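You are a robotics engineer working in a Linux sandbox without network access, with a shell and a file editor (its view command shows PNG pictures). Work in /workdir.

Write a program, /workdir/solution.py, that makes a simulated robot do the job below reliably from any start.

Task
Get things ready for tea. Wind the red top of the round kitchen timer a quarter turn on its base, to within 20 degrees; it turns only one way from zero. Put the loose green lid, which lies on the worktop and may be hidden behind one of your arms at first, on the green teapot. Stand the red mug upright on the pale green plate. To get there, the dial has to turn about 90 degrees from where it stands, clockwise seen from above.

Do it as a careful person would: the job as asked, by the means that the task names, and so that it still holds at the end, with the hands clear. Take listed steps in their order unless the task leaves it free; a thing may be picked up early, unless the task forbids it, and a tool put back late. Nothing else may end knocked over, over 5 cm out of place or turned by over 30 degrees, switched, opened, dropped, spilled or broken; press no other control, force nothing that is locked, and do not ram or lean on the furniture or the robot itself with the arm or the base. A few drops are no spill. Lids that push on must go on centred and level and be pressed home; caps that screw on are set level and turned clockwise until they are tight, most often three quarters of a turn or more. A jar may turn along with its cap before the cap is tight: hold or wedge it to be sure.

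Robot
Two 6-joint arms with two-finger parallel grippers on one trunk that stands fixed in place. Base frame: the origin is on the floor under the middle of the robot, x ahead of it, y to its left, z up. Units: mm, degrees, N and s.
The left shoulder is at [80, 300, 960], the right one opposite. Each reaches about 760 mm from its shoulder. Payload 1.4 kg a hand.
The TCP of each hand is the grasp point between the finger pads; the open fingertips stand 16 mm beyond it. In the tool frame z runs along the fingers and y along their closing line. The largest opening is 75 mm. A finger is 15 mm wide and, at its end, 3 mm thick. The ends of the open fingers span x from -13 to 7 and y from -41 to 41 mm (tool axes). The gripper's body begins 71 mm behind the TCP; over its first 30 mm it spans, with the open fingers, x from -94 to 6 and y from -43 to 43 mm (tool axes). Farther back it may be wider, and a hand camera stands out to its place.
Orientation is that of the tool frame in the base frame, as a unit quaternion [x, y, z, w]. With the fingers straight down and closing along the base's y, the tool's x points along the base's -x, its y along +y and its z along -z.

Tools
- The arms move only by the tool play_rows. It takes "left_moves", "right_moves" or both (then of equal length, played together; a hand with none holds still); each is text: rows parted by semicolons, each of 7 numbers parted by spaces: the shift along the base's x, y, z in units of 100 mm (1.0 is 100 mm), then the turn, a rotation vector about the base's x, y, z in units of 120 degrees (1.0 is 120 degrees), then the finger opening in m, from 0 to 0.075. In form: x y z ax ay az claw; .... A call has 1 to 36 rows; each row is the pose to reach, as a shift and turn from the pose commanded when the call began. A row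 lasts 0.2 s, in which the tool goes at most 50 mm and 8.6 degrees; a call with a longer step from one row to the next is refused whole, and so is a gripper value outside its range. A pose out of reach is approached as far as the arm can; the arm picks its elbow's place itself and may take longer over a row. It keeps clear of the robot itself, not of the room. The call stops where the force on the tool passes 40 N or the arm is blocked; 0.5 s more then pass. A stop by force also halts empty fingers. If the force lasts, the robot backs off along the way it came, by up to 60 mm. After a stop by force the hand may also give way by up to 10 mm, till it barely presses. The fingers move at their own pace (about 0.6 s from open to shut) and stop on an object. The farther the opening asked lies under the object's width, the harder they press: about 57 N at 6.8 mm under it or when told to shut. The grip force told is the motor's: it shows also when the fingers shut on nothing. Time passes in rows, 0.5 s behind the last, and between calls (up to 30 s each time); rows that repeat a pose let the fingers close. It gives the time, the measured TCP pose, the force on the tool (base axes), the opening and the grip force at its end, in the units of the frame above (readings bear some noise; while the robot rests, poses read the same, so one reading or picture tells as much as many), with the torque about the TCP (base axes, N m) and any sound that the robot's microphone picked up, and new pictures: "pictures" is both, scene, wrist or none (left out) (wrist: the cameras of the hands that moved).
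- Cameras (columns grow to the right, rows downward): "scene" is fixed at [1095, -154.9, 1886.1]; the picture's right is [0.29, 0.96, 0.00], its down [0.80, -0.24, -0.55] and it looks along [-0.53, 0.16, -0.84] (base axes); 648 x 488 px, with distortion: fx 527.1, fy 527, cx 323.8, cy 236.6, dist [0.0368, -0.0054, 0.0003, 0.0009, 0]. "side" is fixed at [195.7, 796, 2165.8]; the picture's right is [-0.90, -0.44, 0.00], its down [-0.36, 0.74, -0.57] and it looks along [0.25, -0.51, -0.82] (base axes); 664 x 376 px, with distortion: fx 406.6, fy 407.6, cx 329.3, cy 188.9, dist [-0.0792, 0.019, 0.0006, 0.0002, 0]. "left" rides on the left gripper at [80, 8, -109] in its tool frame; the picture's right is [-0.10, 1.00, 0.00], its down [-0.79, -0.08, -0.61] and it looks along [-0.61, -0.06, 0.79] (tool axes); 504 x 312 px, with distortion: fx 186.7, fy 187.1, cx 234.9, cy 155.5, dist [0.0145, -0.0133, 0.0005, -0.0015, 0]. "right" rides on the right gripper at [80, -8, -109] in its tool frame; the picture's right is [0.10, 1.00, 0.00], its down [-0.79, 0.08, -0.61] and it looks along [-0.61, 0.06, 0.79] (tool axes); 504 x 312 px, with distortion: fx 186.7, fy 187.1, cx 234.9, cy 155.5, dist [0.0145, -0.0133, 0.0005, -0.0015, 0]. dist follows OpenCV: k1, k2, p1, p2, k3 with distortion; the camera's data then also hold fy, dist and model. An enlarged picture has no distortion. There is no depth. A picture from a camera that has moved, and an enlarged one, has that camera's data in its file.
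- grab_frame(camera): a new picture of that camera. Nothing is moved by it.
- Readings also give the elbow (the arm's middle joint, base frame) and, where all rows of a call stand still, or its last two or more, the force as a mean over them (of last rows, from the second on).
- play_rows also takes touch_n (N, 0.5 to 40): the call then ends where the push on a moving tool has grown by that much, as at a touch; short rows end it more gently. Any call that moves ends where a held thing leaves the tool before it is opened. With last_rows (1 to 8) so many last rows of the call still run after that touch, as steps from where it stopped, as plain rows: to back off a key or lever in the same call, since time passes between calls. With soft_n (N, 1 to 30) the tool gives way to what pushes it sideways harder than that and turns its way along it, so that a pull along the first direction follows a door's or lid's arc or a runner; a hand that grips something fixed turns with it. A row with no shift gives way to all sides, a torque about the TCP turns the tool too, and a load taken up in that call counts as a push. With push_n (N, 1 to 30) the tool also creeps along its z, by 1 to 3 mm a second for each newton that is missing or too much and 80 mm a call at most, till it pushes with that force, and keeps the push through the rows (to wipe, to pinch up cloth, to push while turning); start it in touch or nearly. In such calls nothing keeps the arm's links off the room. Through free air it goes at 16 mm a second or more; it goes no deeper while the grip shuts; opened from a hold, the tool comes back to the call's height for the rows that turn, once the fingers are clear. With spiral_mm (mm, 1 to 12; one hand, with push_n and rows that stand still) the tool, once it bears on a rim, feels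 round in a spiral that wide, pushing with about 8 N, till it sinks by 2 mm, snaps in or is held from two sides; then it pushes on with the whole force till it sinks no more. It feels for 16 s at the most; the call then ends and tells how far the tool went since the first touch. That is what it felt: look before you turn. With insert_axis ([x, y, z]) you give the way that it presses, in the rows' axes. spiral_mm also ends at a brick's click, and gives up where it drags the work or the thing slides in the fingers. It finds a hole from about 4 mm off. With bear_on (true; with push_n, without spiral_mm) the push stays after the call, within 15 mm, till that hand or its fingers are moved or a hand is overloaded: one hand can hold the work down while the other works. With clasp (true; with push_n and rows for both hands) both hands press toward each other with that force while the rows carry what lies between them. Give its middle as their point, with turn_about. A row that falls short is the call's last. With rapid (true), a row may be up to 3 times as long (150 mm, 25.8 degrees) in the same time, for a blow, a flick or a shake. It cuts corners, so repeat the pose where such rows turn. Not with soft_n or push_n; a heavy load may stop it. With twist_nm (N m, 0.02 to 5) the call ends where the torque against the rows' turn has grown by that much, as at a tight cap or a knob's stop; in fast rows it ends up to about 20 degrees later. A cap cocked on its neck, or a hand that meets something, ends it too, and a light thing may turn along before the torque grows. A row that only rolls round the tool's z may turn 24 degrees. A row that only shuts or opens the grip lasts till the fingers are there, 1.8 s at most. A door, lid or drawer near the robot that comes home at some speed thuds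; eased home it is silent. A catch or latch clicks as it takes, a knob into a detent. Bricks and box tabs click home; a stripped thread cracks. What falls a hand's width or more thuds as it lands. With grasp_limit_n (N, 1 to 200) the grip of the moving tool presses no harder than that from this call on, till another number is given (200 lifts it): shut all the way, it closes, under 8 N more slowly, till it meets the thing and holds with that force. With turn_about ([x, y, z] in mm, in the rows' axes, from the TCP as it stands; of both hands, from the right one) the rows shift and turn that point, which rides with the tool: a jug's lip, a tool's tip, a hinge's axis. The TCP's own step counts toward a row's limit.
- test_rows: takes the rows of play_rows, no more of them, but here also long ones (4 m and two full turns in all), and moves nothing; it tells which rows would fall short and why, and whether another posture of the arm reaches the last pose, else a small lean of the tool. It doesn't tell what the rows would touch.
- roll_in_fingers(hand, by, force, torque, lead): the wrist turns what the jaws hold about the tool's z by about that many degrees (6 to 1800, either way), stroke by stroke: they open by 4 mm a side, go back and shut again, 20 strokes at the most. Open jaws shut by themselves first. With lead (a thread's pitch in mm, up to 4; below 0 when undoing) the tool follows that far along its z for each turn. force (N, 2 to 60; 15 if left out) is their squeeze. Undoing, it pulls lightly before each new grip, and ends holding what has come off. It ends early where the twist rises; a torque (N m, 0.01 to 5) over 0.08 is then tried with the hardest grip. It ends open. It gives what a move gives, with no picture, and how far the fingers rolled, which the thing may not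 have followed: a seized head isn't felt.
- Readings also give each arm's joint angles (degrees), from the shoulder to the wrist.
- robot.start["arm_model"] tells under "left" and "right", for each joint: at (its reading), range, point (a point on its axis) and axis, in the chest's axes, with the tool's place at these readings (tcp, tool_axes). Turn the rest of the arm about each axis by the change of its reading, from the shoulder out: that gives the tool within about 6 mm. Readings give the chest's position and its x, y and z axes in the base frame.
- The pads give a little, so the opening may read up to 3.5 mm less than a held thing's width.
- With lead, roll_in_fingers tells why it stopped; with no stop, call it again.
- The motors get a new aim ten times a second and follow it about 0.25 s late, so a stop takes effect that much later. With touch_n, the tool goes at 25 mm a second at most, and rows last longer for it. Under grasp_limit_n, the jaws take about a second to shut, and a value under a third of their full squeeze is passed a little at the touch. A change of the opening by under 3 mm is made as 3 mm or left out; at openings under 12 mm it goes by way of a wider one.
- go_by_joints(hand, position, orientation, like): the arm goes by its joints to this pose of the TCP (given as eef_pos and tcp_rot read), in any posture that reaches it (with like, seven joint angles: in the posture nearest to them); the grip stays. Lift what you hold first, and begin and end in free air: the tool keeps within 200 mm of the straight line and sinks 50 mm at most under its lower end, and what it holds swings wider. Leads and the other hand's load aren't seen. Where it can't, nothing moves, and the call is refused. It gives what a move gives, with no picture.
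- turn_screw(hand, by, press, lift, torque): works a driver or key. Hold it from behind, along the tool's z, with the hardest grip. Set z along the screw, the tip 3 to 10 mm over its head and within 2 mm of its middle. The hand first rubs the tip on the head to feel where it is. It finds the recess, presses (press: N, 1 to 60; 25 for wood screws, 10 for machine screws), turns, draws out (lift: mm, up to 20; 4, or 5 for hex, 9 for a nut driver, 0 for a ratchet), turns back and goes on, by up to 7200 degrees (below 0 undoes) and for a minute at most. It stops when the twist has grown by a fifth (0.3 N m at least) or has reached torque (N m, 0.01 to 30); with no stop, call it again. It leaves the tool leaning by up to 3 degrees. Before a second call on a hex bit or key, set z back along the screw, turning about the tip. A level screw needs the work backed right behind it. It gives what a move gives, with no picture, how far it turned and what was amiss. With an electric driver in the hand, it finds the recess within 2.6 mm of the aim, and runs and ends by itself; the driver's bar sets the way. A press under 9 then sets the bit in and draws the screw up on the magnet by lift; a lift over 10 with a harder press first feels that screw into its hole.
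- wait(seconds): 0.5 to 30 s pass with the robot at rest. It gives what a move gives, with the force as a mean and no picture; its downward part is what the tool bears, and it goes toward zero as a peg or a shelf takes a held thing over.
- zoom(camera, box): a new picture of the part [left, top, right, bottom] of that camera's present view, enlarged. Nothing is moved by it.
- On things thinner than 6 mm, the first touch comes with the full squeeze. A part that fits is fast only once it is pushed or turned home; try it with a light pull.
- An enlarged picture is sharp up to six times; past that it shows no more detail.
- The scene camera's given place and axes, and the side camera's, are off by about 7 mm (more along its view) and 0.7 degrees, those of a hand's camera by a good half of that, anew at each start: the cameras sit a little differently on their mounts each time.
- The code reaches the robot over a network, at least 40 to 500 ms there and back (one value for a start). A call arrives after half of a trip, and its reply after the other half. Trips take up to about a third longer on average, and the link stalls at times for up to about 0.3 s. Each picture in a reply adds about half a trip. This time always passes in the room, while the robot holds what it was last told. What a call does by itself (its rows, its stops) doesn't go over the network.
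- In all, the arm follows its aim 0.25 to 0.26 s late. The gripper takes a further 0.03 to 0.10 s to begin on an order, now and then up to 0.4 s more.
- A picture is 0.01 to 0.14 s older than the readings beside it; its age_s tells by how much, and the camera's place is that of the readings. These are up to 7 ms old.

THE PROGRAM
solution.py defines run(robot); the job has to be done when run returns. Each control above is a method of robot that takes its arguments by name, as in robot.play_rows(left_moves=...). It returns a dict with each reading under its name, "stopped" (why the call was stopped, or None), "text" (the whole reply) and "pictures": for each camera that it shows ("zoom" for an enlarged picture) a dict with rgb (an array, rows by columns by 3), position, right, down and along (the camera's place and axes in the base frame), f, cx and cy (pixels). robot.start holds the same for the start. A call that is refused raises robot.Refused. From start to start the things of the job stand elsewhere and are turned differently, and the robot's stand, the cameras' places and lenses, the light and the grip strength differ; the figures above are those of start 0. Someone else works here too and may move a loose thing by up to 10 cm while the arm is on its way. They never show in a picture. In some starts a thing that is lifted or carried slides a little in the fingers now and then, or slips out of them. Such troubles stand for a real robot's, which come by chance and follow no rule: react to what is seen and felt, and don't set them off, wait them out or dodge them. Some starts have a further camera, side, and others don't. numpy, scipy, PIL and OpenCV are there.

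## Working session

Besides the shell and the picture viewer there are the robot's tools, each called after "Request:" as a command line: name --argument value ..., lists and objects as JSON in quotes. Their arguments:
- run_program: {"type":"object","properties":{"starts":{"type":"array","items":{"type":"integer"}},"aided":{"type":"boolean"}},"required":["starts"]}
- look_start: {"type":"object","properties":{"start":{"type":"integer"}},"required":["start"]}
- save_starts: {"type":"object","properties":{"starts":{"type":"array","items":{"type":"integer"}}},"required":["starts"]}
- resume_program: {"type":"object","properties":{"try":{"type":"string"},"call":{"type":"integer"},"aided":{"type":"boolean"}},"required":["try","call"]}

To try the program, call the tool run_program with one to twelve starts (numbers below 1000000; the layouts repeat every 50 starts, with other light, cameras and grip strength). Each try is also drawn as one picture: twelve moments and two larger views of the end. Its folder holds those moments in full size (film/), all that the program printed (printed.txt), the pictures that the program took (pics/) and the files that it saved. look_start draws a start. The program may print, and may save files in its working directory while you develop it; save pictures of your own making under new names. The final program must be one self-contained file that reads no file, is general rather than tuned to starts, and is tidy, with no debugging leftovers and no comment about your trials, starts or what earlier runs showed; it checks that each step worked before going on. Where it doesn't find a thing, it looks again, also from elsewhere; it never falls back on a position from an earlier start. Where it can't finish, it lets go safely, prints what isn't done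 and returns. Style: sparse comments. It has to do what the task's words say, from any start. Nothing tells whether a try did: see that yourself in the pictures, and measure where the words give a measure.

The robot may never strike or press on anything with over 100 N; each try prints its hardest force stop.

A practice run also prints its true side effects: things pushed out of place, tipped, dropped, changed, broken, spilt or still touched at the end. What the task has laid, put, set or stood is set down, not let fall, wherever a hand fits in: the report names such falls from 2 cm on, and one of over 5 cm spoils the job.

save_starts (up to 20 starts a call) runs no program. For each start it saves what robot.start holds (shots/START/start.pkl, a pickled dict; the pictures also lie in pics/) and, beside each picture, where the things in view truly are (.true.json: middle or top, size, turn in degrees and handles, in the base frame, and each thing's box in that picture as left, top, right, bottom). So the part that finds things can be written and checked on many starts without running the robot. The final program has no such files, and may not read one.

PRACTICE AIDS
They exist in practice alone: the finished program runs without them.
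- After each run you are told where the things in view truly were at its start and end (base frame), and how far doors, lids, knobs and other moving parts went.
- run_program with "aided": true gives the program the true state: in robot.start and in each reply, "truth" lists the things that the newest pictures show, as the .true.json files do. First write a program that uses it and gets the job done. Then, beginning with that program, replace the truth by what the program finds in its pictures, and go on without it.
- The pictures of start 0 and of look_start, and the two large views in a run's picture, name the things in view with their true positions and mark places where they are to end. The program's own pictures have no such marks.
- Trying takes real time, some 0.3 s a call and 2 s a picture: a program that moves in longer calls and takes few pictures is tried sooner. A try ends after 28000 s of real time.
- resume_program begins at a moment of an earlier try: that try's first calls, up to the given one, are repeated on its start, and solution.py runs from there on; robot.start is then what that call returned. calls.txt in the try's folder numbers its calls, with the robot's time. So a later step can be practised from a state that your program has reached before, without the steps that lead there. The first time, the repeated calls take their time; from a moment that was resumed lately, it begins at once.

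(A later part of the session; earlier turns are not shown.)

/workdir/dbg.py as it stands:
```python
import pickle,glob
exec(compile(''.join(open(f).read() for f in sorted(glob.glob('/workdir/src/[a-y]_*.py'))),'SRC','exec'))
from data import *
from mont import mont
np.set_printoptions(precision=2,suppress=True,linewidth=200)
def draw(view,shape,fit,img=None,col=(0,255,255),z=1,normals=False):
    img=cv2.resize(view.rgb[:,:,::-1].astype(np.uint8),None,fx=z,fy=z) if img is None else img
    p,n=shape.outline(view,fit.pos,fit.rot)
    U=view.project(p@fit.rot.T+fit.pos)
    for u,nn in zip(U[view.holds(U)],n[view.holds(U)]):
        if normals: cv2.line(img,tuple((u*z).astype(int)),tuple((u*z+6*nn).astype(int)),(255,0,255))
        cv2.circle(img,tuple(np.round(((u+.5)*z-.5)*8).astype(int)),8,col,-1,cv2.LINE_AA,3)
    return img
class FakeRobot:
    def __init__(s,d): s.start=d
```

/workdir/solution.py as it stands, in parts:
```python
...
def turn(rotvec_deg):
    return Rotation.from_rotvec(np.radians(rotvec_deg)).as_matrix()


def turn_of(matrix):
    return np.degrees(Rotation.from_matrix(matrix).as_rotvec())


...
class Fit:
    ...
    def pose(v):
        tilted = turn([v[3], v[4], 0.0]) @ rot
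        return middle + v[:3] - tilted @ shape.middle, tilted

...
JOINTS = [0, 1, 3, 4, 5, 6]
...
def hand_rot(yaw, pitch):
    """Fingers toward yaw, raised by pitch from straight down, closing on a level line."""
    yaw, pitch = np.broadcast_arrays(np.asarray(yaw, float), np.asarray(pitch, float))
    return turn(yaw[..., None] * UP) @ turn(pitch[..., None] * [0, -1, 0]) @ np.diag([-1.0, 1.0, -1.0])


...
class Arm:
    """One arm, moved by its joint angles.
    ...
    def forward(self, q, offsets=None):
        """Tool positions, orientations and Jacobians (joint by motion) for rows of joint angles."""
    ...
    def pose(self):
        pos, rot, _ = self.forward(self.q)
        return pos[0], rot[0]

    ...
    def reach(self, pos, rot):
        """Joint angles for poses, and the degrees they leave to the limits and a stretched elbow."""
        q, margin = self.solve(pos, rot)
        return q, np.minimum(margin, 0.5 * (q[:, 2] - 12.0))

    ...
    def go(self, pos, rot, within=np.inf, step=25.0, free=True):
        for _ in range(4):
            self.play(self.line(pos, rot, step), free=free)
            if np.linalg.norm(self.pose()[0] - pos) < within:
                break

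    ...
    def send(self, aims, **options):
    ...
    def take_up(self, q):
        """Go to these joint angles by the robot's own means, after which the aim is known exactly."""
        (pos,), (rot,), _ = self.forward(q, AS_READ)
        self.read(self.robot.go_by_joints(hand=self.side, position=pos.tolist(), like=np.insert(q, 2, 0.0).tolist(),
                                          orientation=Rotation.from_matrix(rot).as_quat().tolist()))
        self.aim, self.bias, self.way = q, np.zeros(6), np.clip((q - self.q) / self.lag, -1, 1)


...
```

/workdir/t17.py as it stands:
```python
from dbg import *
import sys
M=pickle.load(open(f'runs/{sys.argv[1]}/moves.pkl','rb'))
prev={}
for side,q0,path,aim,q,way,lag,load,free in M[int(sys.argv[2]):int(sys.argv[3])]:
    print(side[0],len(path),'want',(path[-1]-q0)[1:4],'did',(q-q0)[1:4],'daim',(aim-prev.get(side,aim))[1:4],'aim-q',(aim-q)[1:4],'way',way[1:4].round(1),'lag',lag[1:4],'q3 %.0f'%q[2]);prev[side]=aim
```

```bash
cd /workdir && python t17.py 013_start0 2 45 | cut -c1-220; cat runs/013_start0/calls.txt | sed -n 13,26p | cut -c1-420
```

```text
l 14 want [ 87.91 -77.83  19.72] did [ 88.22 -79.29  20.15] daim [0. 0. 0.] aim-q [ 0.31  1.08 -0.05] way [ 1. -1.  1.] lag [0.62 0.19 0.38] q3 34
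l 4 want [ 9.26 -7.59 -2.19] did [11.06 -9.95 -0.61] daim [ 9.32 -7.86 -2.1 ] aim-q [-1.43  3.17 -1.54] way [ 1. -1.  1.] lag [0.62 0.19 0.38] q3 24
l 2 want [-2.14  4.96 -3.76] did [-3.58  6.8  -4.93] daim [-3.14  4.95 -4.29] aim-q [-0.98  1.32 -0.9 ] way [-1.  1. -1.] lag [0.31 0.19 0.19] q3 31
l 2 want [ 1.44 -1.83  1.16] did [ 0.72 -1.    0.77] daim [ 2.09 -2.26  1.58] aim-q [ 0.39  0.06 -0.09] way [ 1. -1.  1.] lag [0.53 0.44 0.31] q3 30
l 4 want [-2.3   9.11 -6.52] did [-2.6  10.31 -7.32] daim [-3.32  9.89 -7.06] aim-q [-0.33 -0.36  0.17] way [-1.  1. -1.] lag [0.44 0.19 0.19] q3 40
l 2 want [-0.42  1.97 -1.66] did [-0.24  1.13 -0.97] daim [-0.42  2.   -1.67] aim-q [-0.52  0.51 -0.53] way [-1.  1. -1.] lag [0.44 0.19 0.19] q3 41
l 2 want [-0.18  0.84 -0.68] did [-0.01  0.67 -0.42] daim [-0.18  0.83 -0.67] aim-q [-0.68  0.67 -0.78] way [-1.  1. -1.] lag [0.44 0.19 0.19] q3 42
l 5 want [  8.85 -27.87  18.87] did [  7.04 -21.98  16.84] daim [  9.85 -28.49  19.55] aim-q [ 2.13 -5.84  1.92] way [ 1. -1.  1.] lag [0.98 0.76 0.76] q3 20
l 8 want [ -9.18   9.59 -10.75] did [-10.19   8.46 -11.58] daim [-11.5   12.68 -12.63] aim-q [ 0.82 -1.62  0.87] way [-1.  1. -1.] lag [0.68 0.76 0.51] q3 29
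l 4 want [ 1.82 -1.55  9.1 ] did [ 2.71 -2.7   9.83] daim [ 2.79 -2.46  9.77] aim-q [ 0.9  -1.38  0.81] way [ 1. -1.  1.] lag [0.41 0.41 0.29] q3 26
l 4 want [ -0.65   9.95 -11.35] did [ -1.67  13.63 -12.44] daim [ -0.77  11.02 -12.06] aim-q [ 1.8  -3.99  1.19] way [ 1.  1. -1.] lag [0.41 0.19 0.19] q3 39
l 2 want [-0.14  0.42 -1.95] did [ 0.5  -3.08 -0.78] daim [-0.95  0.62 -2.02] aim-q [ 0.34 -0.29 -0.05] way [-0.8  1.  -1. ] lag [0.57 0.19 0.19] q3 36
l 3 want [-0.65  3.51 -1.18] did [-0.19  2.34 -0.71] daim [-0.83  3.55 -1.19] aim-q [-0.29  0.93 -0.53] way [-1.  1. -1.] lag [0.57 0.19 0.19] q3 39
l 4 want [-1.99  8.11 -5.88] did [-1.59  8.17 -5.65] daim [-2.04  7.98 -5.82] aim-q [-0.74  0.74 -0.69] way [-1.  1. -1.] lag [0.57 0.19 0.19] q3 47
l 2 want [-0.79  2.47 -2.37] did [-0.89  2.99 -2.67] daim [-0.78  2.44 -2.34] aim-q [-0.63  0.19 -0.36] way [-1.  1. -1.] lag [0.57 0.19 0.19] q3 50
l 5 want [  5.12 -19.94  14.82] did [  4.91 -19.94  14.59] daim [  6.28 -20.32  15.27] aim-q [ 0.74 -0.19  0.31] way [ 1. -1.  1.] lag [0.63 0.19 0.26] q3 30
l 8 want [-4.76  3.23 -5.29] did [-4.71  3.11 -5.04] daim [-6.05  3.61 -5.82] aim-q [-0.6   0.31 -0.48] way [-1.  1. -1.] lag [0.65 0.22 0.33] q3 33
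l 5 want [ 2.77 -6.84 12.7 ] did [ 2.47 -5.45 11.76] daim [ 4.05 -7.32 13.42] aim-q [ 0.98 -1.56  1.18] way [ 1. -1.  1.] lag [0.74 0.64 0.62] q3 28
l 4 want [ 0.9   7.42 -9.93] did [  0.7    8.27 -10.14] daim [  0.84   8.91 -11.29] aim-q [ 1.12 -0.92  0.04] way [ 1.  1. -1.] lag [0.74 0.39 0.55] q3 36
l 2 want [-1.18  3.73 -3.17] did [-1.82  4.39 -3.6 ] daim [-2.69  3.85 -3.22] aim-q [ 0.26 -1.47  0.42] way [-1.  1. -1.] lag [0.54 0.39 0.55] q3 40
l 4 want [-0.93  6.38 -5.02] did [-0.66  4.83 -4.16] daim [-1.05  6.65 -5.17] aim-q [-0.13  0.35 -0.59] way [-1.  1. -1.] lag [0.54 0.39 0.55] q3 45
l 3 want [-0.67  4.08 -3.01] did [-0.45  4.48 -3.4 ] daim [-0.71  4.08 -3.  ] aim-q [-0.39 -0.05 -0.19] way [-1.  1. -1.] lag [0.54 0.39 0.55] q3 50
l 2 want [-0.22 -0.39  0.39] did [ 0.1  -1.21  1.47] daim [-0.22 -1.17  1.49] aim-q [-0.71 -0.   -0.17] way [-1. -1.  1.] lag [0.54 0.19 0.23] q3 48
l 5 want [  6.43 -22.55  16.12] did [  4.31 -18.71  13.77] daim [  7.59 -22.63  16.3 ] aim-q [ 2.56 -3.92  2.36] way [ 1. -1.  1.] lag [1.18 0.19 0.23] q3 30
l 7 want [-3.83  1.42 -2.23] did [-3.65 -1.25 -0.99] daim [-6.45  2.52 -3.09] aim-q [-0.24 -0.16  0.26] way [-1.  1. -1.] lag [1.23 0.76 0.6 ] q3 28
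l 4 want [ 3.09 -4.7   9.21] did [1.83 0.16 6.82] daim [ 5.3  -5.99 10.19] aim-q [ 3.23 -6.31  3.63] way [ 1. -1.  1.] lag [1.24 0.76 0.76] q3 29
l 4 want [ 0.4   6.7  -9.85] did [ 2.31  3.25 -8.24] daim [ -0.03   9.43 -12.  ] aim-q [ 0.89 -0.13 -0.13] way [ 1.  1. -1.] lag [1.24 0.76 0.76] q3 32
l 2 want [-3.13  7.67 -4.85] did [-4.08  9.76 -5.52] daim [-5.55  7.82 -4.96] aim-q [-0.58 -2.07  0.43] way [-1.  1. -1.] lag [0.96 0.76 0.76] q3 42
l 2 want [ 0.95 -2.09  0.67] did [ 1.25 -4.39  1.77] daim [ 2.84 -3.47  2.13] aim-q [ 1.   -1.15  0.79] way [ 1. -1.  1.] lag [0.86 0.19 0.43] q3 37
l 2 want [-0.3   2.29 -1.1 ] did [-0.41  1.58 -1.01] daim [-2.04  2.73 -1.98] aim-q [-0.63 -0.01 -0.19] way [-1.  1. -1.] lag [0.83 0.4  0.46] q3 39
l 2 want [ 0.1   0.71 -0.09] did [ 0.25 -0.03 -0.04] daim [ 1.19  0.72 -0.1 ] aim-q [ 0.31  0.74 -0.24] way [ 0.3  1.  -1. ] lag [0.83 0.4  0.46] q3 39
l 4 want [-1.72  7.78 -5.51] did [-1.54  7.52 -4.8 ] daim [-2.82  7.72 -5.55] aim-q [-0.97  0.93 -0.99] way [-1.  1. -1.] lag [0.83 0.4  0.46] q3 46
l 2 want [-0.59  2.81 -2.87] did [-0.48  2.89 -2.88] daim [-0.58  2.78 -2.83] aim-q [-1.07  0.82 -0.94] way [-1.  1. -1.] lag [0.83 0.4  0.46] q3 49
l 32 want [-12.26  23.27 -24.06] did [-12.09  23.54 -24.67] daim [-11.9   23.69 -23.94] aim-q [-0.17 -0.54  0.91] way [-0.1 -1.   1. ] lag [0.83 0.4  0.46] q3 74
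l 4 want [-0.32 -7.66  7.98] did [-0.56 -7.43  7.96] daim [-0.82 -7.39  7.42] aim-q [-0.38 -0.53  0.35] way [-0.7 -1.   1. ] lag [0.83 0.4  0.46] q3 67
l 16 want [ 18.71 -45.7   42.55] did [ 20.05 -48.32  42.99] daim [ 19.97 -45.62  41.71] aim-q [-0.46  2.18 -0.93] way [ 1. -1. -1.] lag [0.43 0.4  0.59] q3 19
l 4 want [ -1.35  12.45 -11.92] did [ -1.76  15.48 -13.01] daim [ -1.11  12.57 -11.83] aim-q [ 0.19 -0.74  0.26] way [ 1.  1. -1.] lag [0.43 0.19 0.59] q3 34
l 5 want [  4.33 -19.63  15.31] did [  2.04 -14.75  13.35] daim [  4.21 -19.65  16.16] aim-q [ 2.36 -5.64  3.07] way [ 0.5 -1.   1. ] lag [0.43 0.76 0.76] q3 19
l 6 want [ -4.33   7.88 -10.43] did [-1.73  3.37 -8.39] daim [ -5.47  10.52 -12.48] aim-q [-1.38  1.51 -1.01] way [-1.  1. -1.] lag [1.21 0.76 0.76] q3 23
l 6 want [-6.78 13.48  0.47] did [-6.98 17.54 -1.47] daim [-4.3  13.27  0.54] aim-q [ 1.29 -2.76  1.  ] way [ 1.  1. -1.] lag [1.24 0.76 0.76] q3 40
l 4 want [ 5.81 -6.53 -3.54] did [  6.81 -12.84  -0.7 ] daim [ 5.8  -7.52 -3.81] aim-q [ 0.28  2.56 -2.11] way [ 1. -1. -1.] lag [1.24 0.19 0.76] q3 27
l 3 want [-1.4   8.84 -5.09] did [-4.23 14.28 -8.27] daim [-3.69  8.67 -4.82] aim-q [ 0.81 -3.05  1.34] way [-1.  1. -1.] lag [0.39 0.19 0.76] q3 42
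l 4 want [ 0.81  2.47 -2.71] did [ 1.81 -0.71 -1.11] daim [ 1.51  2.68 -2.85] aim-q [ 0.52  0.34 -0.4 ] way [ 1.  1. -1.] lag [0.31 0.19 0.76] q3 41
13 14.5 s play_rows
14 14.7 s grab_frame
15 15.1 s zoom
16 16.8 s play_rows
17 17.0 s zoom
18 18.3 s play_rows
19 19.4 s play_rows
20 20.9 s play_rows
21 22.1 s play_rows
22 23.2 s play_rows
23 23.4 s zoom
24 25.3 s play_rows
25 27.9 s play_rows
26 28.1 s grab_frame
```

```bash
cd /workdir && cat > exp8.py <<'EOF'

import pickle
np.set_printoptions(precision=2,suppress=True,linewidth=200)
def run(robot):
    OUT=open('trace.txt','w');LOG=[]
    a=Arm(robot,'left');pos,rot=a.pose()
    a.go(np.array([pos[0]-30,pos[1],1000]),turn(-15*rot[:,1])@rot)
    a.take_up(a.reach(np.array([500.,300,1080]),hand_rot(0,50))[0][0])
    last=[None];rd=a.read
    def read(r): last[0]=r;rd(r)
    a.read=read
    def rep(t):
        r=last[0];j=np.array(r['left_joint angles'])[JOINTS];p=a.forward(a.aim)[0][0]
        print(t,'%.1f'%r['clock'],'aim',a.aim[1:4],'aim-q',(a.aim-a.q)[1:4],'read-q',(j-a.q)[1:4],'err',a.reading[0]-p,turn_of(a.reading[1]@a.forward(a.aim)[1][0].T),'F',np.array(r['left_force']),file=OUT,flush=True)
        LOG.append((t,a.aim.copy(),a.q.copy(),j,a.reading,r['left_force'],r['left_torque']))
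    def to(q3,n,w=True):
        q=np.array([0,70-q3*0.62,q3,0,90,0.]);q[3]=a.q[1:4].sum()*0+S-q[1]-q[2]
        a.send(np.linspace(a.aim,q,n+1)[1:]);rep(f'to {q3} {n}')
        if w: a.read(robot.wait(seconds=1.0));rep('   wait')
    S=a.aim[1:4].sum()
    print(a.aim,a.points,a.tcp,a.limits,file=OUT)
    for q3,n in [(60,8),(45,4),(35,4),(25,4),(35,4),(25,2),(35,2),(45,2),(25,3),(20,2),(15,2),(25,2),(27,1),(29,1),(31,1),(29,1),(27,1),(25,1),(40,12),(25,12),(40,2)]:
        to(q3,n)
    pickle.dump(LOG,open('log.pkl','wb'))
EOF
cat src/[a-e]_*.py exp8.py > solution.py
```

```text
(no output)
```

Request:
run_program --starts '[0]' --aided true

```text
start 0: the program ran to its end; ended at 68 s after 44 calls; force stops 0; side effects: none; picture: runs/014_start0/film.png
truly, at the start (base frame, mm): dial middle [573.0, 76.0, 948.0], turned to 0.0 degrees (shut 0.0, open 355.0); teapot lid middle [663.0, -386.0, 920.0], turned -42.0 degrees; teapot middle [596.0, -163.0, 959.0], turned -17.0 degrees; mug middle [669.0, 229.0, 947.0], turned -91.0 degrees; side plate middle [624.0, 443.0, 910.0], turned -79.0 degrees; kitchen timer middle [573.0, 76.0, 917.0], turned -14.0 degrees; sponge middle [825.0, -207.0, 914.0]
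truly, at the end (base frame, mm): dial middle [573.0, 76.0, 948.0], turned to 0.0 degrees (shut 0.0, open 355.0); teapot lid middle [663.0, -386.0, 920.0], turned -42.0 degrees; teapot middle [596.0, -163.0, 959.0], turned -17.0 degrees; mug middle [669.0, 229.0, 947.0], turned -91.0 degrees; side plate middle [624.0, 443.0, 910.0], turned -79.0 degrees; kitchen timer middle [573.0, 76.0, 917.0], turned -14.0 degrees; spray rocker middle [897.0, 216.0, 1151.0], turned to 0.0 degrees (shut 12.0, open 0.0); spray head middle [913.0, 204.0, 1139.0], slid to -0.0 (shut 0.0, open 150.0); coupe glass middle [884.0, 271.0, 837.0], turned -90.0 degrees; jam spoon middle [874.0, 317.0, 764.0], turned -169.0 degrees; cocktail strainer middle [876.0, 384.0, 785.0], turned -78.0 degrees; sink strainer middle [956.0, 229.0, 745.0], turned -90.0 degrees; strainer knob middle [956.0, 229.0, 747.0], slid to 0.0 (shut 0.0, open 4.0); sponge middle [825.0, -207.0, 914.0]; tap spout middle [1045.0, 130.0, 1191.0], turned to -29.3 degrees (shut -29.0, open 75.0); measuring jug middle [1042.0, 329.0, 819.0], turned -62.0 degrees
truly, parts that move: dial turns from 0 (shut) to 355 (open) degrees: 0 at the start, 0 to 0 on the way, 0 at the end; spray rocker turns from 12 (shut) to 0 (open) degrees: 0 at the start, 0 to 0 on the way, 0 at the end; spray head slides from 0 (shut) to 150 (open) mm: -0 at the start, -0 to -0 on the way, -0 at the end; strainer knob slides from 0 (shut) to 4 (open) mm: 0 at the start, 0 to 0 on the way, 0 at the end; tap spout turns from -29 (shut) to 75 (open) degrees: -29.3 at the start, -29.3 to -29.3 on the way, -29.3 at the end
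```

```bash
cd /workdir && cat runs/014_start0/trace.txt
```

```text
[ 0.    3.48 90.13 36.39 90.   -0.  ] [[  59.9  300.   919.3]
 [  79.9  300.   960.2]
 [ 198.4  300.4 1196.1]
 [ 441.6  301.1 1129.2]
 [ 479.8  301.3 1054.5]
 [ 439.7  301.1 1019.9]] [393.4 301.1 889.7] [[-148.  173.]
 [ -88.  118.]
 [   2.  175.]
 [ -88.   88.]
 [   2.  178.]
 [-118.  118.]]
to 60 8 5.5 aim [32.8 60.  37.2] aim-q [ 0.41 -0.03 -0.84] read-q [ 0.01 -0.13  0.16] err [-3.44  0.91  1.44] [-0.    0.46 -0.26] F [-11.8   0.   -4.8]
   wait 7.1 aim [32.8 60.  37.2] aim-q [ 0.44 -0.03 -0.77] read-q [ 0.04 -0.23  0.23] err [-3.24  0.91  1.94] [-0.    0.35 -0.26] F [-5.6  0.2 -2.6]
to 45 4 8.6 aim [42.1 45.  42.9] aim-q [ 0.58 -0.16 -0.11] read-q [-0.02  0.04 -0.01] err [-1.53  1.81  4.41] [-0.   -0.31 -0.26] F [-13.1   0.5  -5.5]
   wait 10.3 aim [42.1 45.  42.9] aim-q [ 0.72 -0.39  0.08] read-q [ 0.02 -0.19  0.19] err [-1.53  1.31  4.71] [ 0.1  -0.41 -0.21] F [-7.6  0.5 -3.2]
to 35 4 11.9 aim [48.3 35.  46.7] aim-q [-0.23  1.47 -0.77] read-q [-0.13  0.17 -0.07] err [0.28 0.81 5.52] [-0.   -0.46 -0.26] F [3.7 1.4 1.8]
   wait 13.6 aim [48.3 35.  46.7] aim-q [-0.11  1.16 -0.59] read-q [-0.01 -0.04  0.01] err [0.18 1.01 5.22] [-0.   -0.46 -0.26] F [-2.   0.8  0.2]
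to 25 4 15.1 aim [54.5 25.  50.5] aim-q [ 0.82  0.25 -0.6 ] read-q [-0.08  0.05  0.  ] err [-2.66  2.11  8.57] [ 0.05 -0.46 -0.1 ] F [ 4.4 -0.5  2. ]
   wait 16.8 aim [54.5 25.  50.5] aim-q [ 0.67  0.47 -0.58] read-q [-0.23  0.47 -0.27] err [-2.06  1.41  8.67] [ 0.1  -0.57 -0.21] F [1.5 0.6 2.3]
to 35 4 18.2 aim [48.3 35.  46.7] aim-q [-1.24 -0.41  0.68] read-q [ 0.06 -0.21  0.18] err [  2.98   1.81 -13.78] [ 0.05  0.97 -0.1 ] F [-1.4  0.2 -3.7]
   wait 19.9 aim [48.3 35.  46.7] aim-q [-1.11 -0.46  0.6 ] read-q [-0.01 -0.06  0.1 ] err [  2.48   1.81 -12.98] [ 0.05  0.97 -0.1 ] F [-1.3  0.7 -3.3]
to 25 2 21.1 aim [54.5 25.  50.5] aim-q [ 0.36 -0.52 -0.71] read-q [ 0.06 -0.22  0.19] err [-3.56  1.61 -1.63] [ 0.05  0.87 -0.1 ] F [-3.7 -0.5 -0.3]
   wait 22.7 aim [54.5 25.  50.5] aim-q [ 0.22  0.2  -0.72] read-q [-0.08 -0.   -0.02] err [-2.36  1.41  1.67] [ 0.05  0.31 -0.1 ] F [4.  0.1 2.9]
to 35 2 23.8 aim [48.3 35.  46.7] aim-q [-0.01 -0.78  1.36] read-q [ 0.09 -0.28  0.26] err [ 3.08  0.81 -1.78] [ 0.1  -0.57 -0.21] F [ 7.8 -0.1  1.6]
   wait 25.5 aim [48.3 35.  46.7] aim-q [-0.27 -0.62  0.59] read-q [-0.07  0.18 -0.01] err [ 1.18  1.01 -5.48] [ 0.1   0.31 -0.21] F [-3.5  0.9 -3.5]
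to 45 2 26.6 aim [42.1 45.  42.9] aim-q [-0.92 -0.48 -0.44] read-q [-0.02  0.02 -0.04] err [ -1.33   0.91 -13.69] [ 0.1   1.84 -0.21] F [ 4.   0.9 -0.2]
   wait 28.3 aim [42.1 45.  42.9] aim-q [-0.93 -0.44 -0.47] read-q [-0.03  0.06 -0.07] err [ -1.33   0.61 -13.59] [ 0.1   1.84 -0.21] F [ 1.4  0.2 -2.1]
to 25 3 29.6 aim [54.5 25.  50.5] aim-q [-0.79  0.79 -1.43] read-q [-0.09  0.09 -0.03] err [-2.66  0.41 -6.83] [ 0.1   1.43 -0.21] F [1.7 0.3 0.7]
   wait 31.3 aim [54.5 25.  50.5] aim-q [-1.76  0.96 -1.15] read-q [-0.16  0.26 -0.15] err [ -0.46   0.41 -15.03] [-0.    1.95 -0.26] F [9.4 0.9 2.2]
to 20 2 32.4 aim [57.6 20.  52.4] aim-q [-1.18  1.57 -1.62] read-q [-0.08  0.07  0.08] err [-1.97  0.31 -6.35] [ 0.1   1.23 -0.21] F [ 0.4  0.6 -0.2]
   wait 34.0 aim [57.6 20.  52.4] aim-q [-1.16  1.13 -1.04] read-q [-0.06  0.13  0.06] err [-0.67  0.31 -7.55] [ 0.1   1.07 -0.21] F [2.9 1.4 0. ]
to 15 2 35.1 aim [60.7 15.  54.3] aim-q [ 1.05 -2.09  0.22] read-q [-0.95  2.01 -1.07] err [-2.98  0.91 -2.03] [ 0.1   0.82 -0.21] F [-4.1 -0.4 -0.3]
   wait 36.8 aim [60.7 15.  54.3] aim-q [ 2.   -4.01  1.3 ] read-q [-0.1   0.09 -0.  ] err [-2.98  0.91 -1.83] [ 0.1   0.71 -0.21] F [-2.2  0.  -0.4]
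to 25 2 38.0 aim [54.5 25.  50.5] aim-q [ 0.18 -0.37  1.01] read-q [-0.02 -0.07  0.11] err [2.54 0.71 2.17] [ 0.1  -0.82 -0.21] F [8.8 0.6 2.2]
   wait 39.6 aim [54.5 25.  50.5] aim-q [ 0.14 -1.01  0.67] read-q [-0.16  0.39 -0.23] err [ 0.54  0.31 -3.53] [ 0.1   0.2  -0.21] F [-6.   0.9 -2.2]
to 27 1 40.5 aim [53.26 27.   49.74] aim-q [-0.35  0.04  0.21] read-q [ 0.09 -0.16  0.07] err [ 1.15  0.91 -2.78] [ 0.1   0.1  -0.21] F [-3.3  0.4 -1.5]
   wait 42.2 aim [53.26 27.   49.74] aim-q [-0.43  0.2   0.13] read-q [ 0.01 -0.    0.09] err [ 1.25  0.91 -2.78] [ 0.1   0.1  -0.21] F [-3.8  0.5 -2.7]
to 29 1 43.1 aim [52.02 29.   48.98] aim-q [-1.14  1.25 -0.41] read-q [-0.16  0.15 -0.09] err [ 2.    0.61 -4.55] [ 0.1   0.31 -0.21] F [-3.9  0.3 -2. ]
   wait 44.8 aim [52.02 29.   48.98] aim-q [-1.2   1.42 -0.52] read-q [-0.22  0.32 -0.2 ] err [ 2.    0.61 -4.35] [ 0.1   0.31 -0.21] F [-1.9 -0.1 -2. ]
to 31 1 45.7 aim [50.78 31.   48.22] aim-q [-0.52 -0.57  0.37] read-q [-0.1   0.23 -0.15] err [ 0.89  0.81 -8.22] [ 0.1   0.71 -0.21] F [ 0.8 -0.7 -1.6]
   wait 47.4 aim [50.78 31.   48.22] aim-q [-0.24 -1.37  0.74] read-q [ 0.18 -0.37  0.32] err [ 0.39  0.91 -9.82] [ 0.1   0.87 -0.21] F [-4.8 -0.4 -3.9]
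to 29 1 48.3 aim [52.02 29.   48.98] aim-q [-0.19  0.86 -0.51] read-q [-0.01  0.06 -0.09] err [-0.1   0.51  2.45] [ 0.1  -0.16 -0.21] F [-2.6  0.4 -1.7]
   wait 50.0 aim [52.02 29.   48.98] aim-q [-0.22  0.94 -0.56] read-q [-0.14  0.14 -0.14] err [-0.1   0.51  2.55] [ 0.1  -0.16 -0.21] F [2.4 0.3 2.1]
to 27 1 50.9 aim [53.26 27.   49.74] aim-q [ 0.27  0.48 -0.43] read-q [ 0.01 -0.12  0.13] err [-1.05  0.41  4.82] [ 0.1  -0.31 -0.21] F [ 1.7 -0.7  1. ]
   wait 52.6 aim [53.26 27.   49.74] aim-q [ 0.34  0.29 -0.32] read-q [ 0.08 -0.31  0.24] err [-1.05  0.41  4.62] [ 0.1  -0.31 -0.21] F [ 2.  -0.2  1. ]
to 25 1 53.5 aim [54.5 25.  50.5] aim-q [-0.08  1.32 -0.93] read-q [ 0.22 -0.58  0.38] err [-1.06  0.71  5.47] [ 0.1  -0.31 -0.21] F [ 2.1 -0.1  2.6]
   wait 55.2 aim [54.5 25.  50.5] aim-q [-0.65  2.36 -1.65] read-q [-0.35  0.66 -0.34] err [-1.26  0.71  4.47] [ 0.1  -0.05 -0.21] F [ 3.7 -0.4  1.9]
to 40 12 58.3 aim [45.2 40.  44.8] aim-q [-1.33  1.29 -0.67] read-q [-0.03  0.09 -0.07] err [ 1.97  0.21 -6.5 ] [ 0.1   0.71 -0.21] F [ 7.1 -0.2  1.4]
   wait 60.0 aim [45.2 40.  44.8] aim-q [-1.32  1.24 -0.64] read-q [-0.02  0.04 -0.03] err [ 1.97  0.21 -6.6 ] [ 0.1   0.71 -0.21] F [6.2 0.2 1.6]
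to 25 12 63.0 aim [54.5 25.  50.5] aim-q [ 0.89 -0.37 -0.21] read-q [-0.01 -0.07  0.09] err [-2.36  0.21  6.27] [ 0.1  -0.31 -0.21] F [-3.9  0.8 -0.2]
   wait 64.7 aim [54.5 25.  50.5] aim-q [ 0.86 -0.28 -0.27] read-q [-0.04  0.02 -0.07] err [-2.36  0.21  6.37] [ 0.1  -0.31 -0.21] F [-0.6  0.1  1.8]
to 40 2 65.8 aim [45.2 40.  44.8] aim-q [-0.02 -0.54  0.88] read-q [-0.02 -0.04  0.08] err [ 1.87  1.41 -1.6 ] [ 0.05 -0.31 -0.1 ] F [6.9 0.2 1.5]
   wait 67.5 aim [45.2 40.  44.8] aim-q [ 0.59 -0.99  0.81] read-q [-0.01  0.01  0.01] err [-0.03  0.81  1.4 ] [ 0.05 -0.41 -0.1 ] F [-9.4  0.2 -4.2]
```

```bash
cd /workdir && python - <<'EOF'
s=open('exp8.py').read()
i=s.index("    for q3,n in");j=s.index("    pickle.dump")
s=s[:i]+'''    for q3 in (25,45,70):
        to(q3,10,False)
        for k in range(6): a.read(robot.wait(seconds=0.5));rep('   wait')
        for k in range(6): a.send(a.aim);rep('   hold')
        for k in range(2): a.send([a.aim]*8);rep('   hold8')
        for k in range(2): a.read(robot.wait(seconds=5));rep('   wait5')
'''+s[j:]
open('exp9.py','w').write(s)
EOF
cat src/[a-e]_*.py exp9.py > solution.py
```

```text
(no output)
```

Request:
run_program --starts '[0]' --aided true

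```text
start 0: the program ran to its end; ended at 97 s after 53 calls; force stops 0; side effects: none; picture: runs/015_start0/film.png
truly, at the start (base frame, mm): dial middle [573.0, 76.0, 948.0], turned to 0.0 degrees (shut 0.0, open 355.0); teapot lid middle [663.0, -386.0, 920.0], turned -42.0 degrees; teapot middle [596.0, -163.0, 959.0], turned -17.0 degrees; mug middle [669.0, 229.0, 947.0], turned -91.0 degrees; side plate middle [624.0, 443.0, 910.0], turned -79.0 degrees; kitchen timer middle [573.0, 76.0, 917.0], turned -14.0 degrees; sponge middle [825.0, -207.0, 914.0]
truly, at the end (base frame, mm): dial middle [573.0, 76.0, 948.0], turned to 0.0 degrees (shut 0.0, open 355.0); teapot lid middle [663.0, -386.0, 920.0], turned -42.0 degrees; teapot middle [596.0, -163.0, 959.0], turned -17.0 degrees; mug middle [669.0, 229.0, 947.0], turned -91.0 degrees; side plate middle [624.0, 443.0, 910.0], turned -79.0 degrees; kitchen timer middle [573.0, 76.0, 917.0], turned -14.0 degrees; spray rocker middle [897.0, 216.0, 1151.0], turned to 0.0 degrees (shut 12.0, open 0.0); spray head middle [913.0, 204.0, 1139.0], slid to -0.0 (shut 0.0, open 150.0); coupe glass middle [884.0, 271.0, 837.0], turned -90.0 degrees; jam spoon middle [874.0, 317.0, 764.0], turned -169.0 degrees; cocktail strainer middle [876.0, 384.0, 785.0], turned -78.0 degrees; sponge middle [825.0, -207.0, 914.0]
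truly, parts that move: dial turns from 0 (shut) to 355 (open) degrees: 0 at the start, 0 to 0 on the way, 0 at the end; spray rocker turns from 12 (shut) to 0 (open) degrees: 0 at the start, 0 to 0 on the way, 0 at the end; spray head slides from 0 (shut) to 150 (open) mm: -0 at the start, -0 to -0 on the way, -0 at the end; tap spout turns from -29 (shut) to 75 (open) degrees: -29.3 at the start, -29.3 to -29.3 on the way, -29.3 at the end; strainer knob slides from 0 (shut) to 4 (open) mm: 0 at the start, 0 to 0 on the way, 0 at the end
```

```bash
cd /workdir && tail -n +12 runs/015_start0/trace.txt
```

```text
to 25 10 5.9 aim [54.5 25.  50.5] aim-q [-2.02  3.24 -2.45] read-q [ 0.08 -0.26  0.15] err [-1.06  1.81 -6.13] [ 0.05  1.23 -0.1 ] F [ 5.6 -0.1  1.8]
   wait 7.1 aim [54.5 25.  50.5] aim-q [-2.55  3.4  -2.18] read-q [ 0.25 -0.5   0.33] err [ 0.64  2.01 -9.93] [ 0.05  1.33 -0.1 ] F [8.1 1.  1.3]
   wait 8.2 aim [54.5 25.  50.5] aim-q [-2.82  3.48 -2.5 ] read-q [-0.12  0.08 -0.  ] err [ -0.06   2.21 -13.03] [-0.    1.84 -0.26] F [7.5 0.5 1.7]
   wait 9.4 aim [54.5 25.  50.5] aim-q [-2.87  3.61 -2.57] read-q [-0.17  0.21 -0.07] err [ -0.06   2.21 -12.93] [-0.    1.84 -0.26] F [7.4 1.1 0.8]
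   wait 10.6 aim [54.5 25.  50.5] aim-q [-2.75  3.37 -2.46] read-q [-0.05  0.07  0.04] err [ -0.16   2.21 -12.93] [-0.    1.84 -0.26] F [7.5 0.9 1.1]
   wait 11.8 aim [54.5 25.  50.5] aim-q [-2.75  3.37 -2.46] read-q [-0.05  0.07  0.04] err [ -0.16   2.21 -12.93] [-0.    1.84 -0.26] F [6.7 0.3 1.3]
   wait 12.9 aim [54.5 25.  50.5] aim-q [-2.8   3.49 -2.53] read-q [-0.1   0.19 -0.03] err [ -0.16   2.21 -12.83] [-0.    1.84 -0.26] F [ 7.5 -0.5  1.4]
   hold 13.8 aim [54.5 25.  50.5] aim-q [-2.8   3.49 -2.53] read-q [-0.1   0.19 -0.03] err [ -0.16   2.21 -12.83] [-0.    1.84 -0.26] F [7.2 0.5 1.1]
   hold 14.8 aim [54.5 25.  50.5] aim-q [-2.85  3.61 -2.6 ] read-q [-0.15  0.31 -0.1 ] err [ -0.16   2.21 -12.73] [-0.    1.84 -0.26] F [ 7.4 -0.3  2.3]
   hold 15.7 aim [54.5 25.  50.5] aim-q [-2.74  3.39 -2.5 ] read-q [-0.04  0.09  0.  ] err [ -0.26   2.21 -12.73] [-0.    1.84 -0.26] F [7.2 0.3 0.9]
   hold 16.5 aim [54.5 25.  50.5] aim-q [-2.74  3.39 -2.5 ] read-q [-0.04  0.09  0.  ] err [ -0.26   2.21 -12.73] [-0.    1.84 -0.26] F [8.1 0.4 0.3]
   hold 17.4 aim [54.5 25.  50.5] aim-q [-2.78  3.49 -2.55] read-q [-0.18  0.29 -0.05] err [ -0.26   2.21 -12.63] [-0.    1.84 -0.26] F [7.1 0.7 0.9]
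   hold 18.3 aim [54.5 25.  50.5] aim-q [-2.78  3.49 -2.55] read-q [-0.18  0.29 -0.05] err [ -0.26   2.21 -12.63] [-0.    1.84 -0.26] F [ 6.7 -0.4  0.6]
   hold8 20.6 aim [54.5 25.  50.5] aim-q [-2.82  3.61 -2.62] read-q [-0.22  0.41 -0.12] err [ -0.26   2.21 -12.53] [-0.    1.84 -0.26] F [6.8 0.3 1.8]
   hold8 22.9 aim [54.5 25.  50.5] aim-q [-2.61  3.14 -2.38] read-q [-0.01 -0.06  0.02] err [ -0.36   2.01 -12.73] [-0.    1.84 -0.26] F [ 6.  -0.3  1.7]
   wait5 28.6 aim [54.5 25.  50.5] aim-q [-2.75  3.48 -2.57] read-q [-0.25  0.38 -0.17] err [ -0.36   2.01 -12.43] [-0.    1.84 -0.26] F [6.4 0.2 1.4]
   wait5 34.3 aim [54.5 25.  50.5] aim-q [-2.9   3.94 -2.88] read-q [-0.4   0.84 -0.48] err [ -0.56   1.91 -11.83] [-0.    1.84 -0.26] F [ 6.3 -0.5 -0.1]
to 45 10 37.0 aim [42.1 45.  42.9] aim-q [-0.96 -0.68 -0.57] read-q [ 0.14 -0.28  0.14] err [ -2.13   0.91 -15.79] [ 0.1   2.2  -0.21] F [-3.6  0.6 -3. ]
   wait 38.2 aim [42.1 45.  42.9] aim-q [-1.19  0.1  -0.86] read-q [-0.19  0.4  -0.26] err [ -1.13   0.81 -13.49] [ 0.1   1.95 -0.21] F [ 0.7  0.1 -0.9]
   wait 39.4 aim [42.1 45.  42.9] aim-q [-1.03 -0.22 -0.6 ] read-q [-0.03  0.08  0.  ] err [ -1.13   0.81 -13.39] [ 0.1   1.84 -0.21] F [ 1.7  0.8 -0.8]
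   wait 40.5 aim [42.1 45.  42.9] aim-q [-1.05 -0.13 -0.66] read-q [-0.05  0.17 -0.06] err [ -1.13   0.81 -13.19] [ 0.1   1.84 -0.21] F [ 1.9  0.3 -0.8]
   wait 41.7 aim [42.1 45.  42.9] aim-q [-1.07 -0.05 -0.72] read-q [-0.07  0.25 -0.12] err [ -1.13   0.71 -12.99] [ 0.1   1.84 -0.21] F [ 0.3  0.8 -1.3]
   wait 42.9 aim [42.1 45.  42.9] aim-q [-1.08 -0.01 -0.75] read-q [-0.18  0.29 -0.15] err [ -1.13   1.01 -12.89] [ 0.1   1.84 -0.21] F [ 0.6  0.8 -0.5]
   wait 44.0 aim [42.1 45.  42.9] aim-q [-0.89 -0.41 -0.39] read-q [ 0.01 -0.11  0.21] err [ -1.03   1.01 -12.79] [ 0.1   1.69 -0.21] F [ 1.2 -0.9 -1.3]
   hold 44.9 aim [42.1 45.  42.9] aim-q [-0.91 -0.32 -0.46] read-q [-0.01 -0.12  0.15] err [ -1.03   1.01 -12.59] [ 0.1   1.69 -0.21] F [ 0.9  0.2 -1.1]
   hold 45.8 aim [42.1 45.  42.9] aim-q [-0.92 -0.28 -0.49] read-q [-0.02 -0.08  0.11] err [ -1.03   1.01 -12.49] [ 0.1   1.69 -0.21] F [ 0.7  0.7 -0.4]
   hold 46.7 aim [42.1 45.  42.9] aim-q [-0.93 -0.24 -0.52] read-q [-0.03 -0.04 -0.02] err [ -1.03   1.01 -12.39] [ 0.1   1.69 -0.21] F [ 1.2  0.5 -1.5]
   hold 47.6 aim [42.1 45.  42.9] aim-q [-0.9  -0.27 -0.52] read-q [-0.   -0.07 -0.02] err [ -1.13   0.81 -12.29] [ 0.1   1.69 -0.21] F [ 1.4 -0.4 -1. ]
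   hold 48.5 aim [42.1 45.  42.9] aim-q [-0.91 -0.23 -0.55] read-q [-0.01 -0.03 -0.05] err [ -1.13   0.71 -12.19] [ 0.1   1.69 -0.21] F [ 1.7  0.6 -1.4]
   hold 49.4 aim [42.1 45.  42.9] aim-q [-0.81 -0.43 -0.35] read-q [ 0.09 -0.23  0.15] err [ -1.03   0.71 -11.99] [ 0.1   1.59 -0.21] F [ 2.2  0.  -0.2]
   hold8 51.6 aim [42.1 45.  42.9] aim-q [-0.83 -0.34 -0.41] read-q [ 0.07 -0.14  0.09] err [ -1.03   0.71 -11.79] [ 0.1   1.59 -0.21] F [ 1.6  0.3 -0.5]
   hold8 54.0 aim [42.1 45.  42.9] aim-q [-1.02  0.06 -0.62] read-q [-0.12  0.26 -0.12] err [ -0.63   0.81 -11.49] [ 0.1   1.59 -0.21] F [ 2.  -0.1 -1.3]
   wait5 59.6 aim [42.1 45.  42.9] aim-q [-0.84 -0.18 -0.46] read-q [-0.04 -0.08  0.04] err [ -0.83   0.51 -10.89] [ 0.1   1.48 -0.21] F [ 1.   0.5 -0.2]
   wait5 65.3 aim [42.1 45.  42.9] aim-q [-0.91  0.05 -0.58] read-q [-0.11  0.15 -0.08] err [ -0.63   0.71 -10.29] [ 0.1   1.43 -0.21] F [ 1.4 -0.1 -0.9]
to 70 10 68.0 aim [26.6 70.  33.4] aim-q [-1.17  1.12 -0.77] read-q [ 0.03 -0.08  0.04] err [ 2.12  0.11 -4.9 ] [ 0.1   0.82 -0.21] F [6.  0.1 2.2]
   wait 69.2 aim [26.6 70.  33.4] aim-q [-1.31  1.4  -1.06] read-q [-0.11  0.2  -0.25] err [ 2.12  0.11 -5.  ] [ 0.1   0.97 -0.21] F [5.5 0.2 3.2]
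   wait 70.5 aim [26.6 70.  33.4] aim-q [-1.28  1.36 -1.04] read-q [-0.08  0.26 -0.24] err [ 2.02  0.11 -5.  ] [ 0.1   0.97 -0.21] F [5.8 0.8 1.3]
   wait 71.8 aim [26.6 70.  33.4] aim-q [-1.28  1.36 -1.04] read-q [-0.08  0.26 -0.24] err [ 2.02  0.11 -5.  ] [ 0.1   0.97 -0.21] F [5.7 0.5 1.7]
   wait 72.9 aim [26.6 70.  33.4] aim-q [-1.28  1.36 -1.04] read-q [-0.08  0.26 -0.24] err [ 2.02  0.01 -5.  ] [ 0.1   0.97 -0.21] F [5.1 0.3 1.8]
   wait 74.1 aim [26.6 70.  33.4] aim-q [-1.26  1.32 -1.03] read-q [-0.16  0.22 -0.23] err [ 1.92  0.01 -5.  ] [ 0.1   0.97 -0.21] F [ 4.8 -0.1  2.4]
   wait 75.3 aim [26.6 70.  33.4] aim-q [-1.12  1.04 -0.89] read-q [-0.12  0.14 -0.09] err [ 1.42  0.31 -5.3 ] [ 0.1   0.97 -0.21] F [ 6.2 -0.2  1.7]
   hold 76.2 aim [26.6 70.  33.4] aim-q [-1.09  1.   -0.88] read-q [-0.09  0.1  -0.08] err [ 1.32  0.31 -5.3 ] [ 0.1   0.97 -0.21] F [5.7 0.2 1.8]
   hold 77.1 aim [26.6 70.  33.4] aim-q [-1.09  1.   -0.88] read-q [-0.09  0.1  -0.08] err [ 1.32  0.31 -5.3 ] [ 0.1   0.97 -0.21] F [4.6 0.3 1.9]
   hold 78.0 aim [26.6 70.  33.4] aim-q [-1.09  1.   -0.88] read-q [-0.09  0.1  -0.08] err [ 1.32  0.31 -5.3 ] [ 0.1   0.97 -0.21] F [5.  0.  2.3]
   hold 78.9 aim [26.6 70.  33.4] aim-q [-1.09  1.   -0.88] read-q [-0.09  0.1  -0.08] err [ 1.32  0.31 -5.3 ] [ 0.1   0.97 -0.21] F [ 5.  -0.5  2.3]
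   hold 79.8 aim [26.6 70.  33.4] aim-q [-1.09  1.   -0.88] read-q [-0.09  0.1  -0.08] err [ 1.32  0.31 -5.3 ] [ 0.1   0.97 -0.21] F [5.5 0.2 0.9]
   hold 80.7 aim [26.6 70.  33.4] aim-q [-1.07  0.96 -0.87] read-q [-0.07  0.16 -0.06] err [ 1.22  0.31 -5.3 ] [ 0.1   0.97 -0.21] F [5.8 0.3 1.6]
   hold8 83.0 aim [26.6 70.  33.4] aim-q [-1.07  0.96 -0.87] read-q [-0.07  0.16 -0.06] err [ 1.22  0.31 -5.3 ] [ 0.1   0.97 -0.21] F [ 6.2 -0.6  2.4]
   hold8 85.3 aim [26.6 70.  33.4] aim-q [-1.04  0.92 -0.85] read-q [-0.04  0.12 -0.15] err [ 1.12  0.31 -5.3 ] [ 0.1   0.97 -0.21] F [ 4.8 -0.2  1.8]
   wait5 91.0 aim [26.6 70.  33.4] aim-q [-1.02  0.91 -0.87] read-q [-0.12  0.11 -0.16] err [ 1.02  0.21 -5.2 ] [ 0.1   0.97 -0.21] F [3.8 0.3 1.8]
   wait5 96.7 aim [26.6 70.  33.4] aim-q [-0.99  0.9  -0.88] read-q [-0.09  0.2  -0.17] err [ 0.92  0.21 -5.1 ] [ 0.1   0.97 -0.21] F [4.7 0.7 1.7]
```

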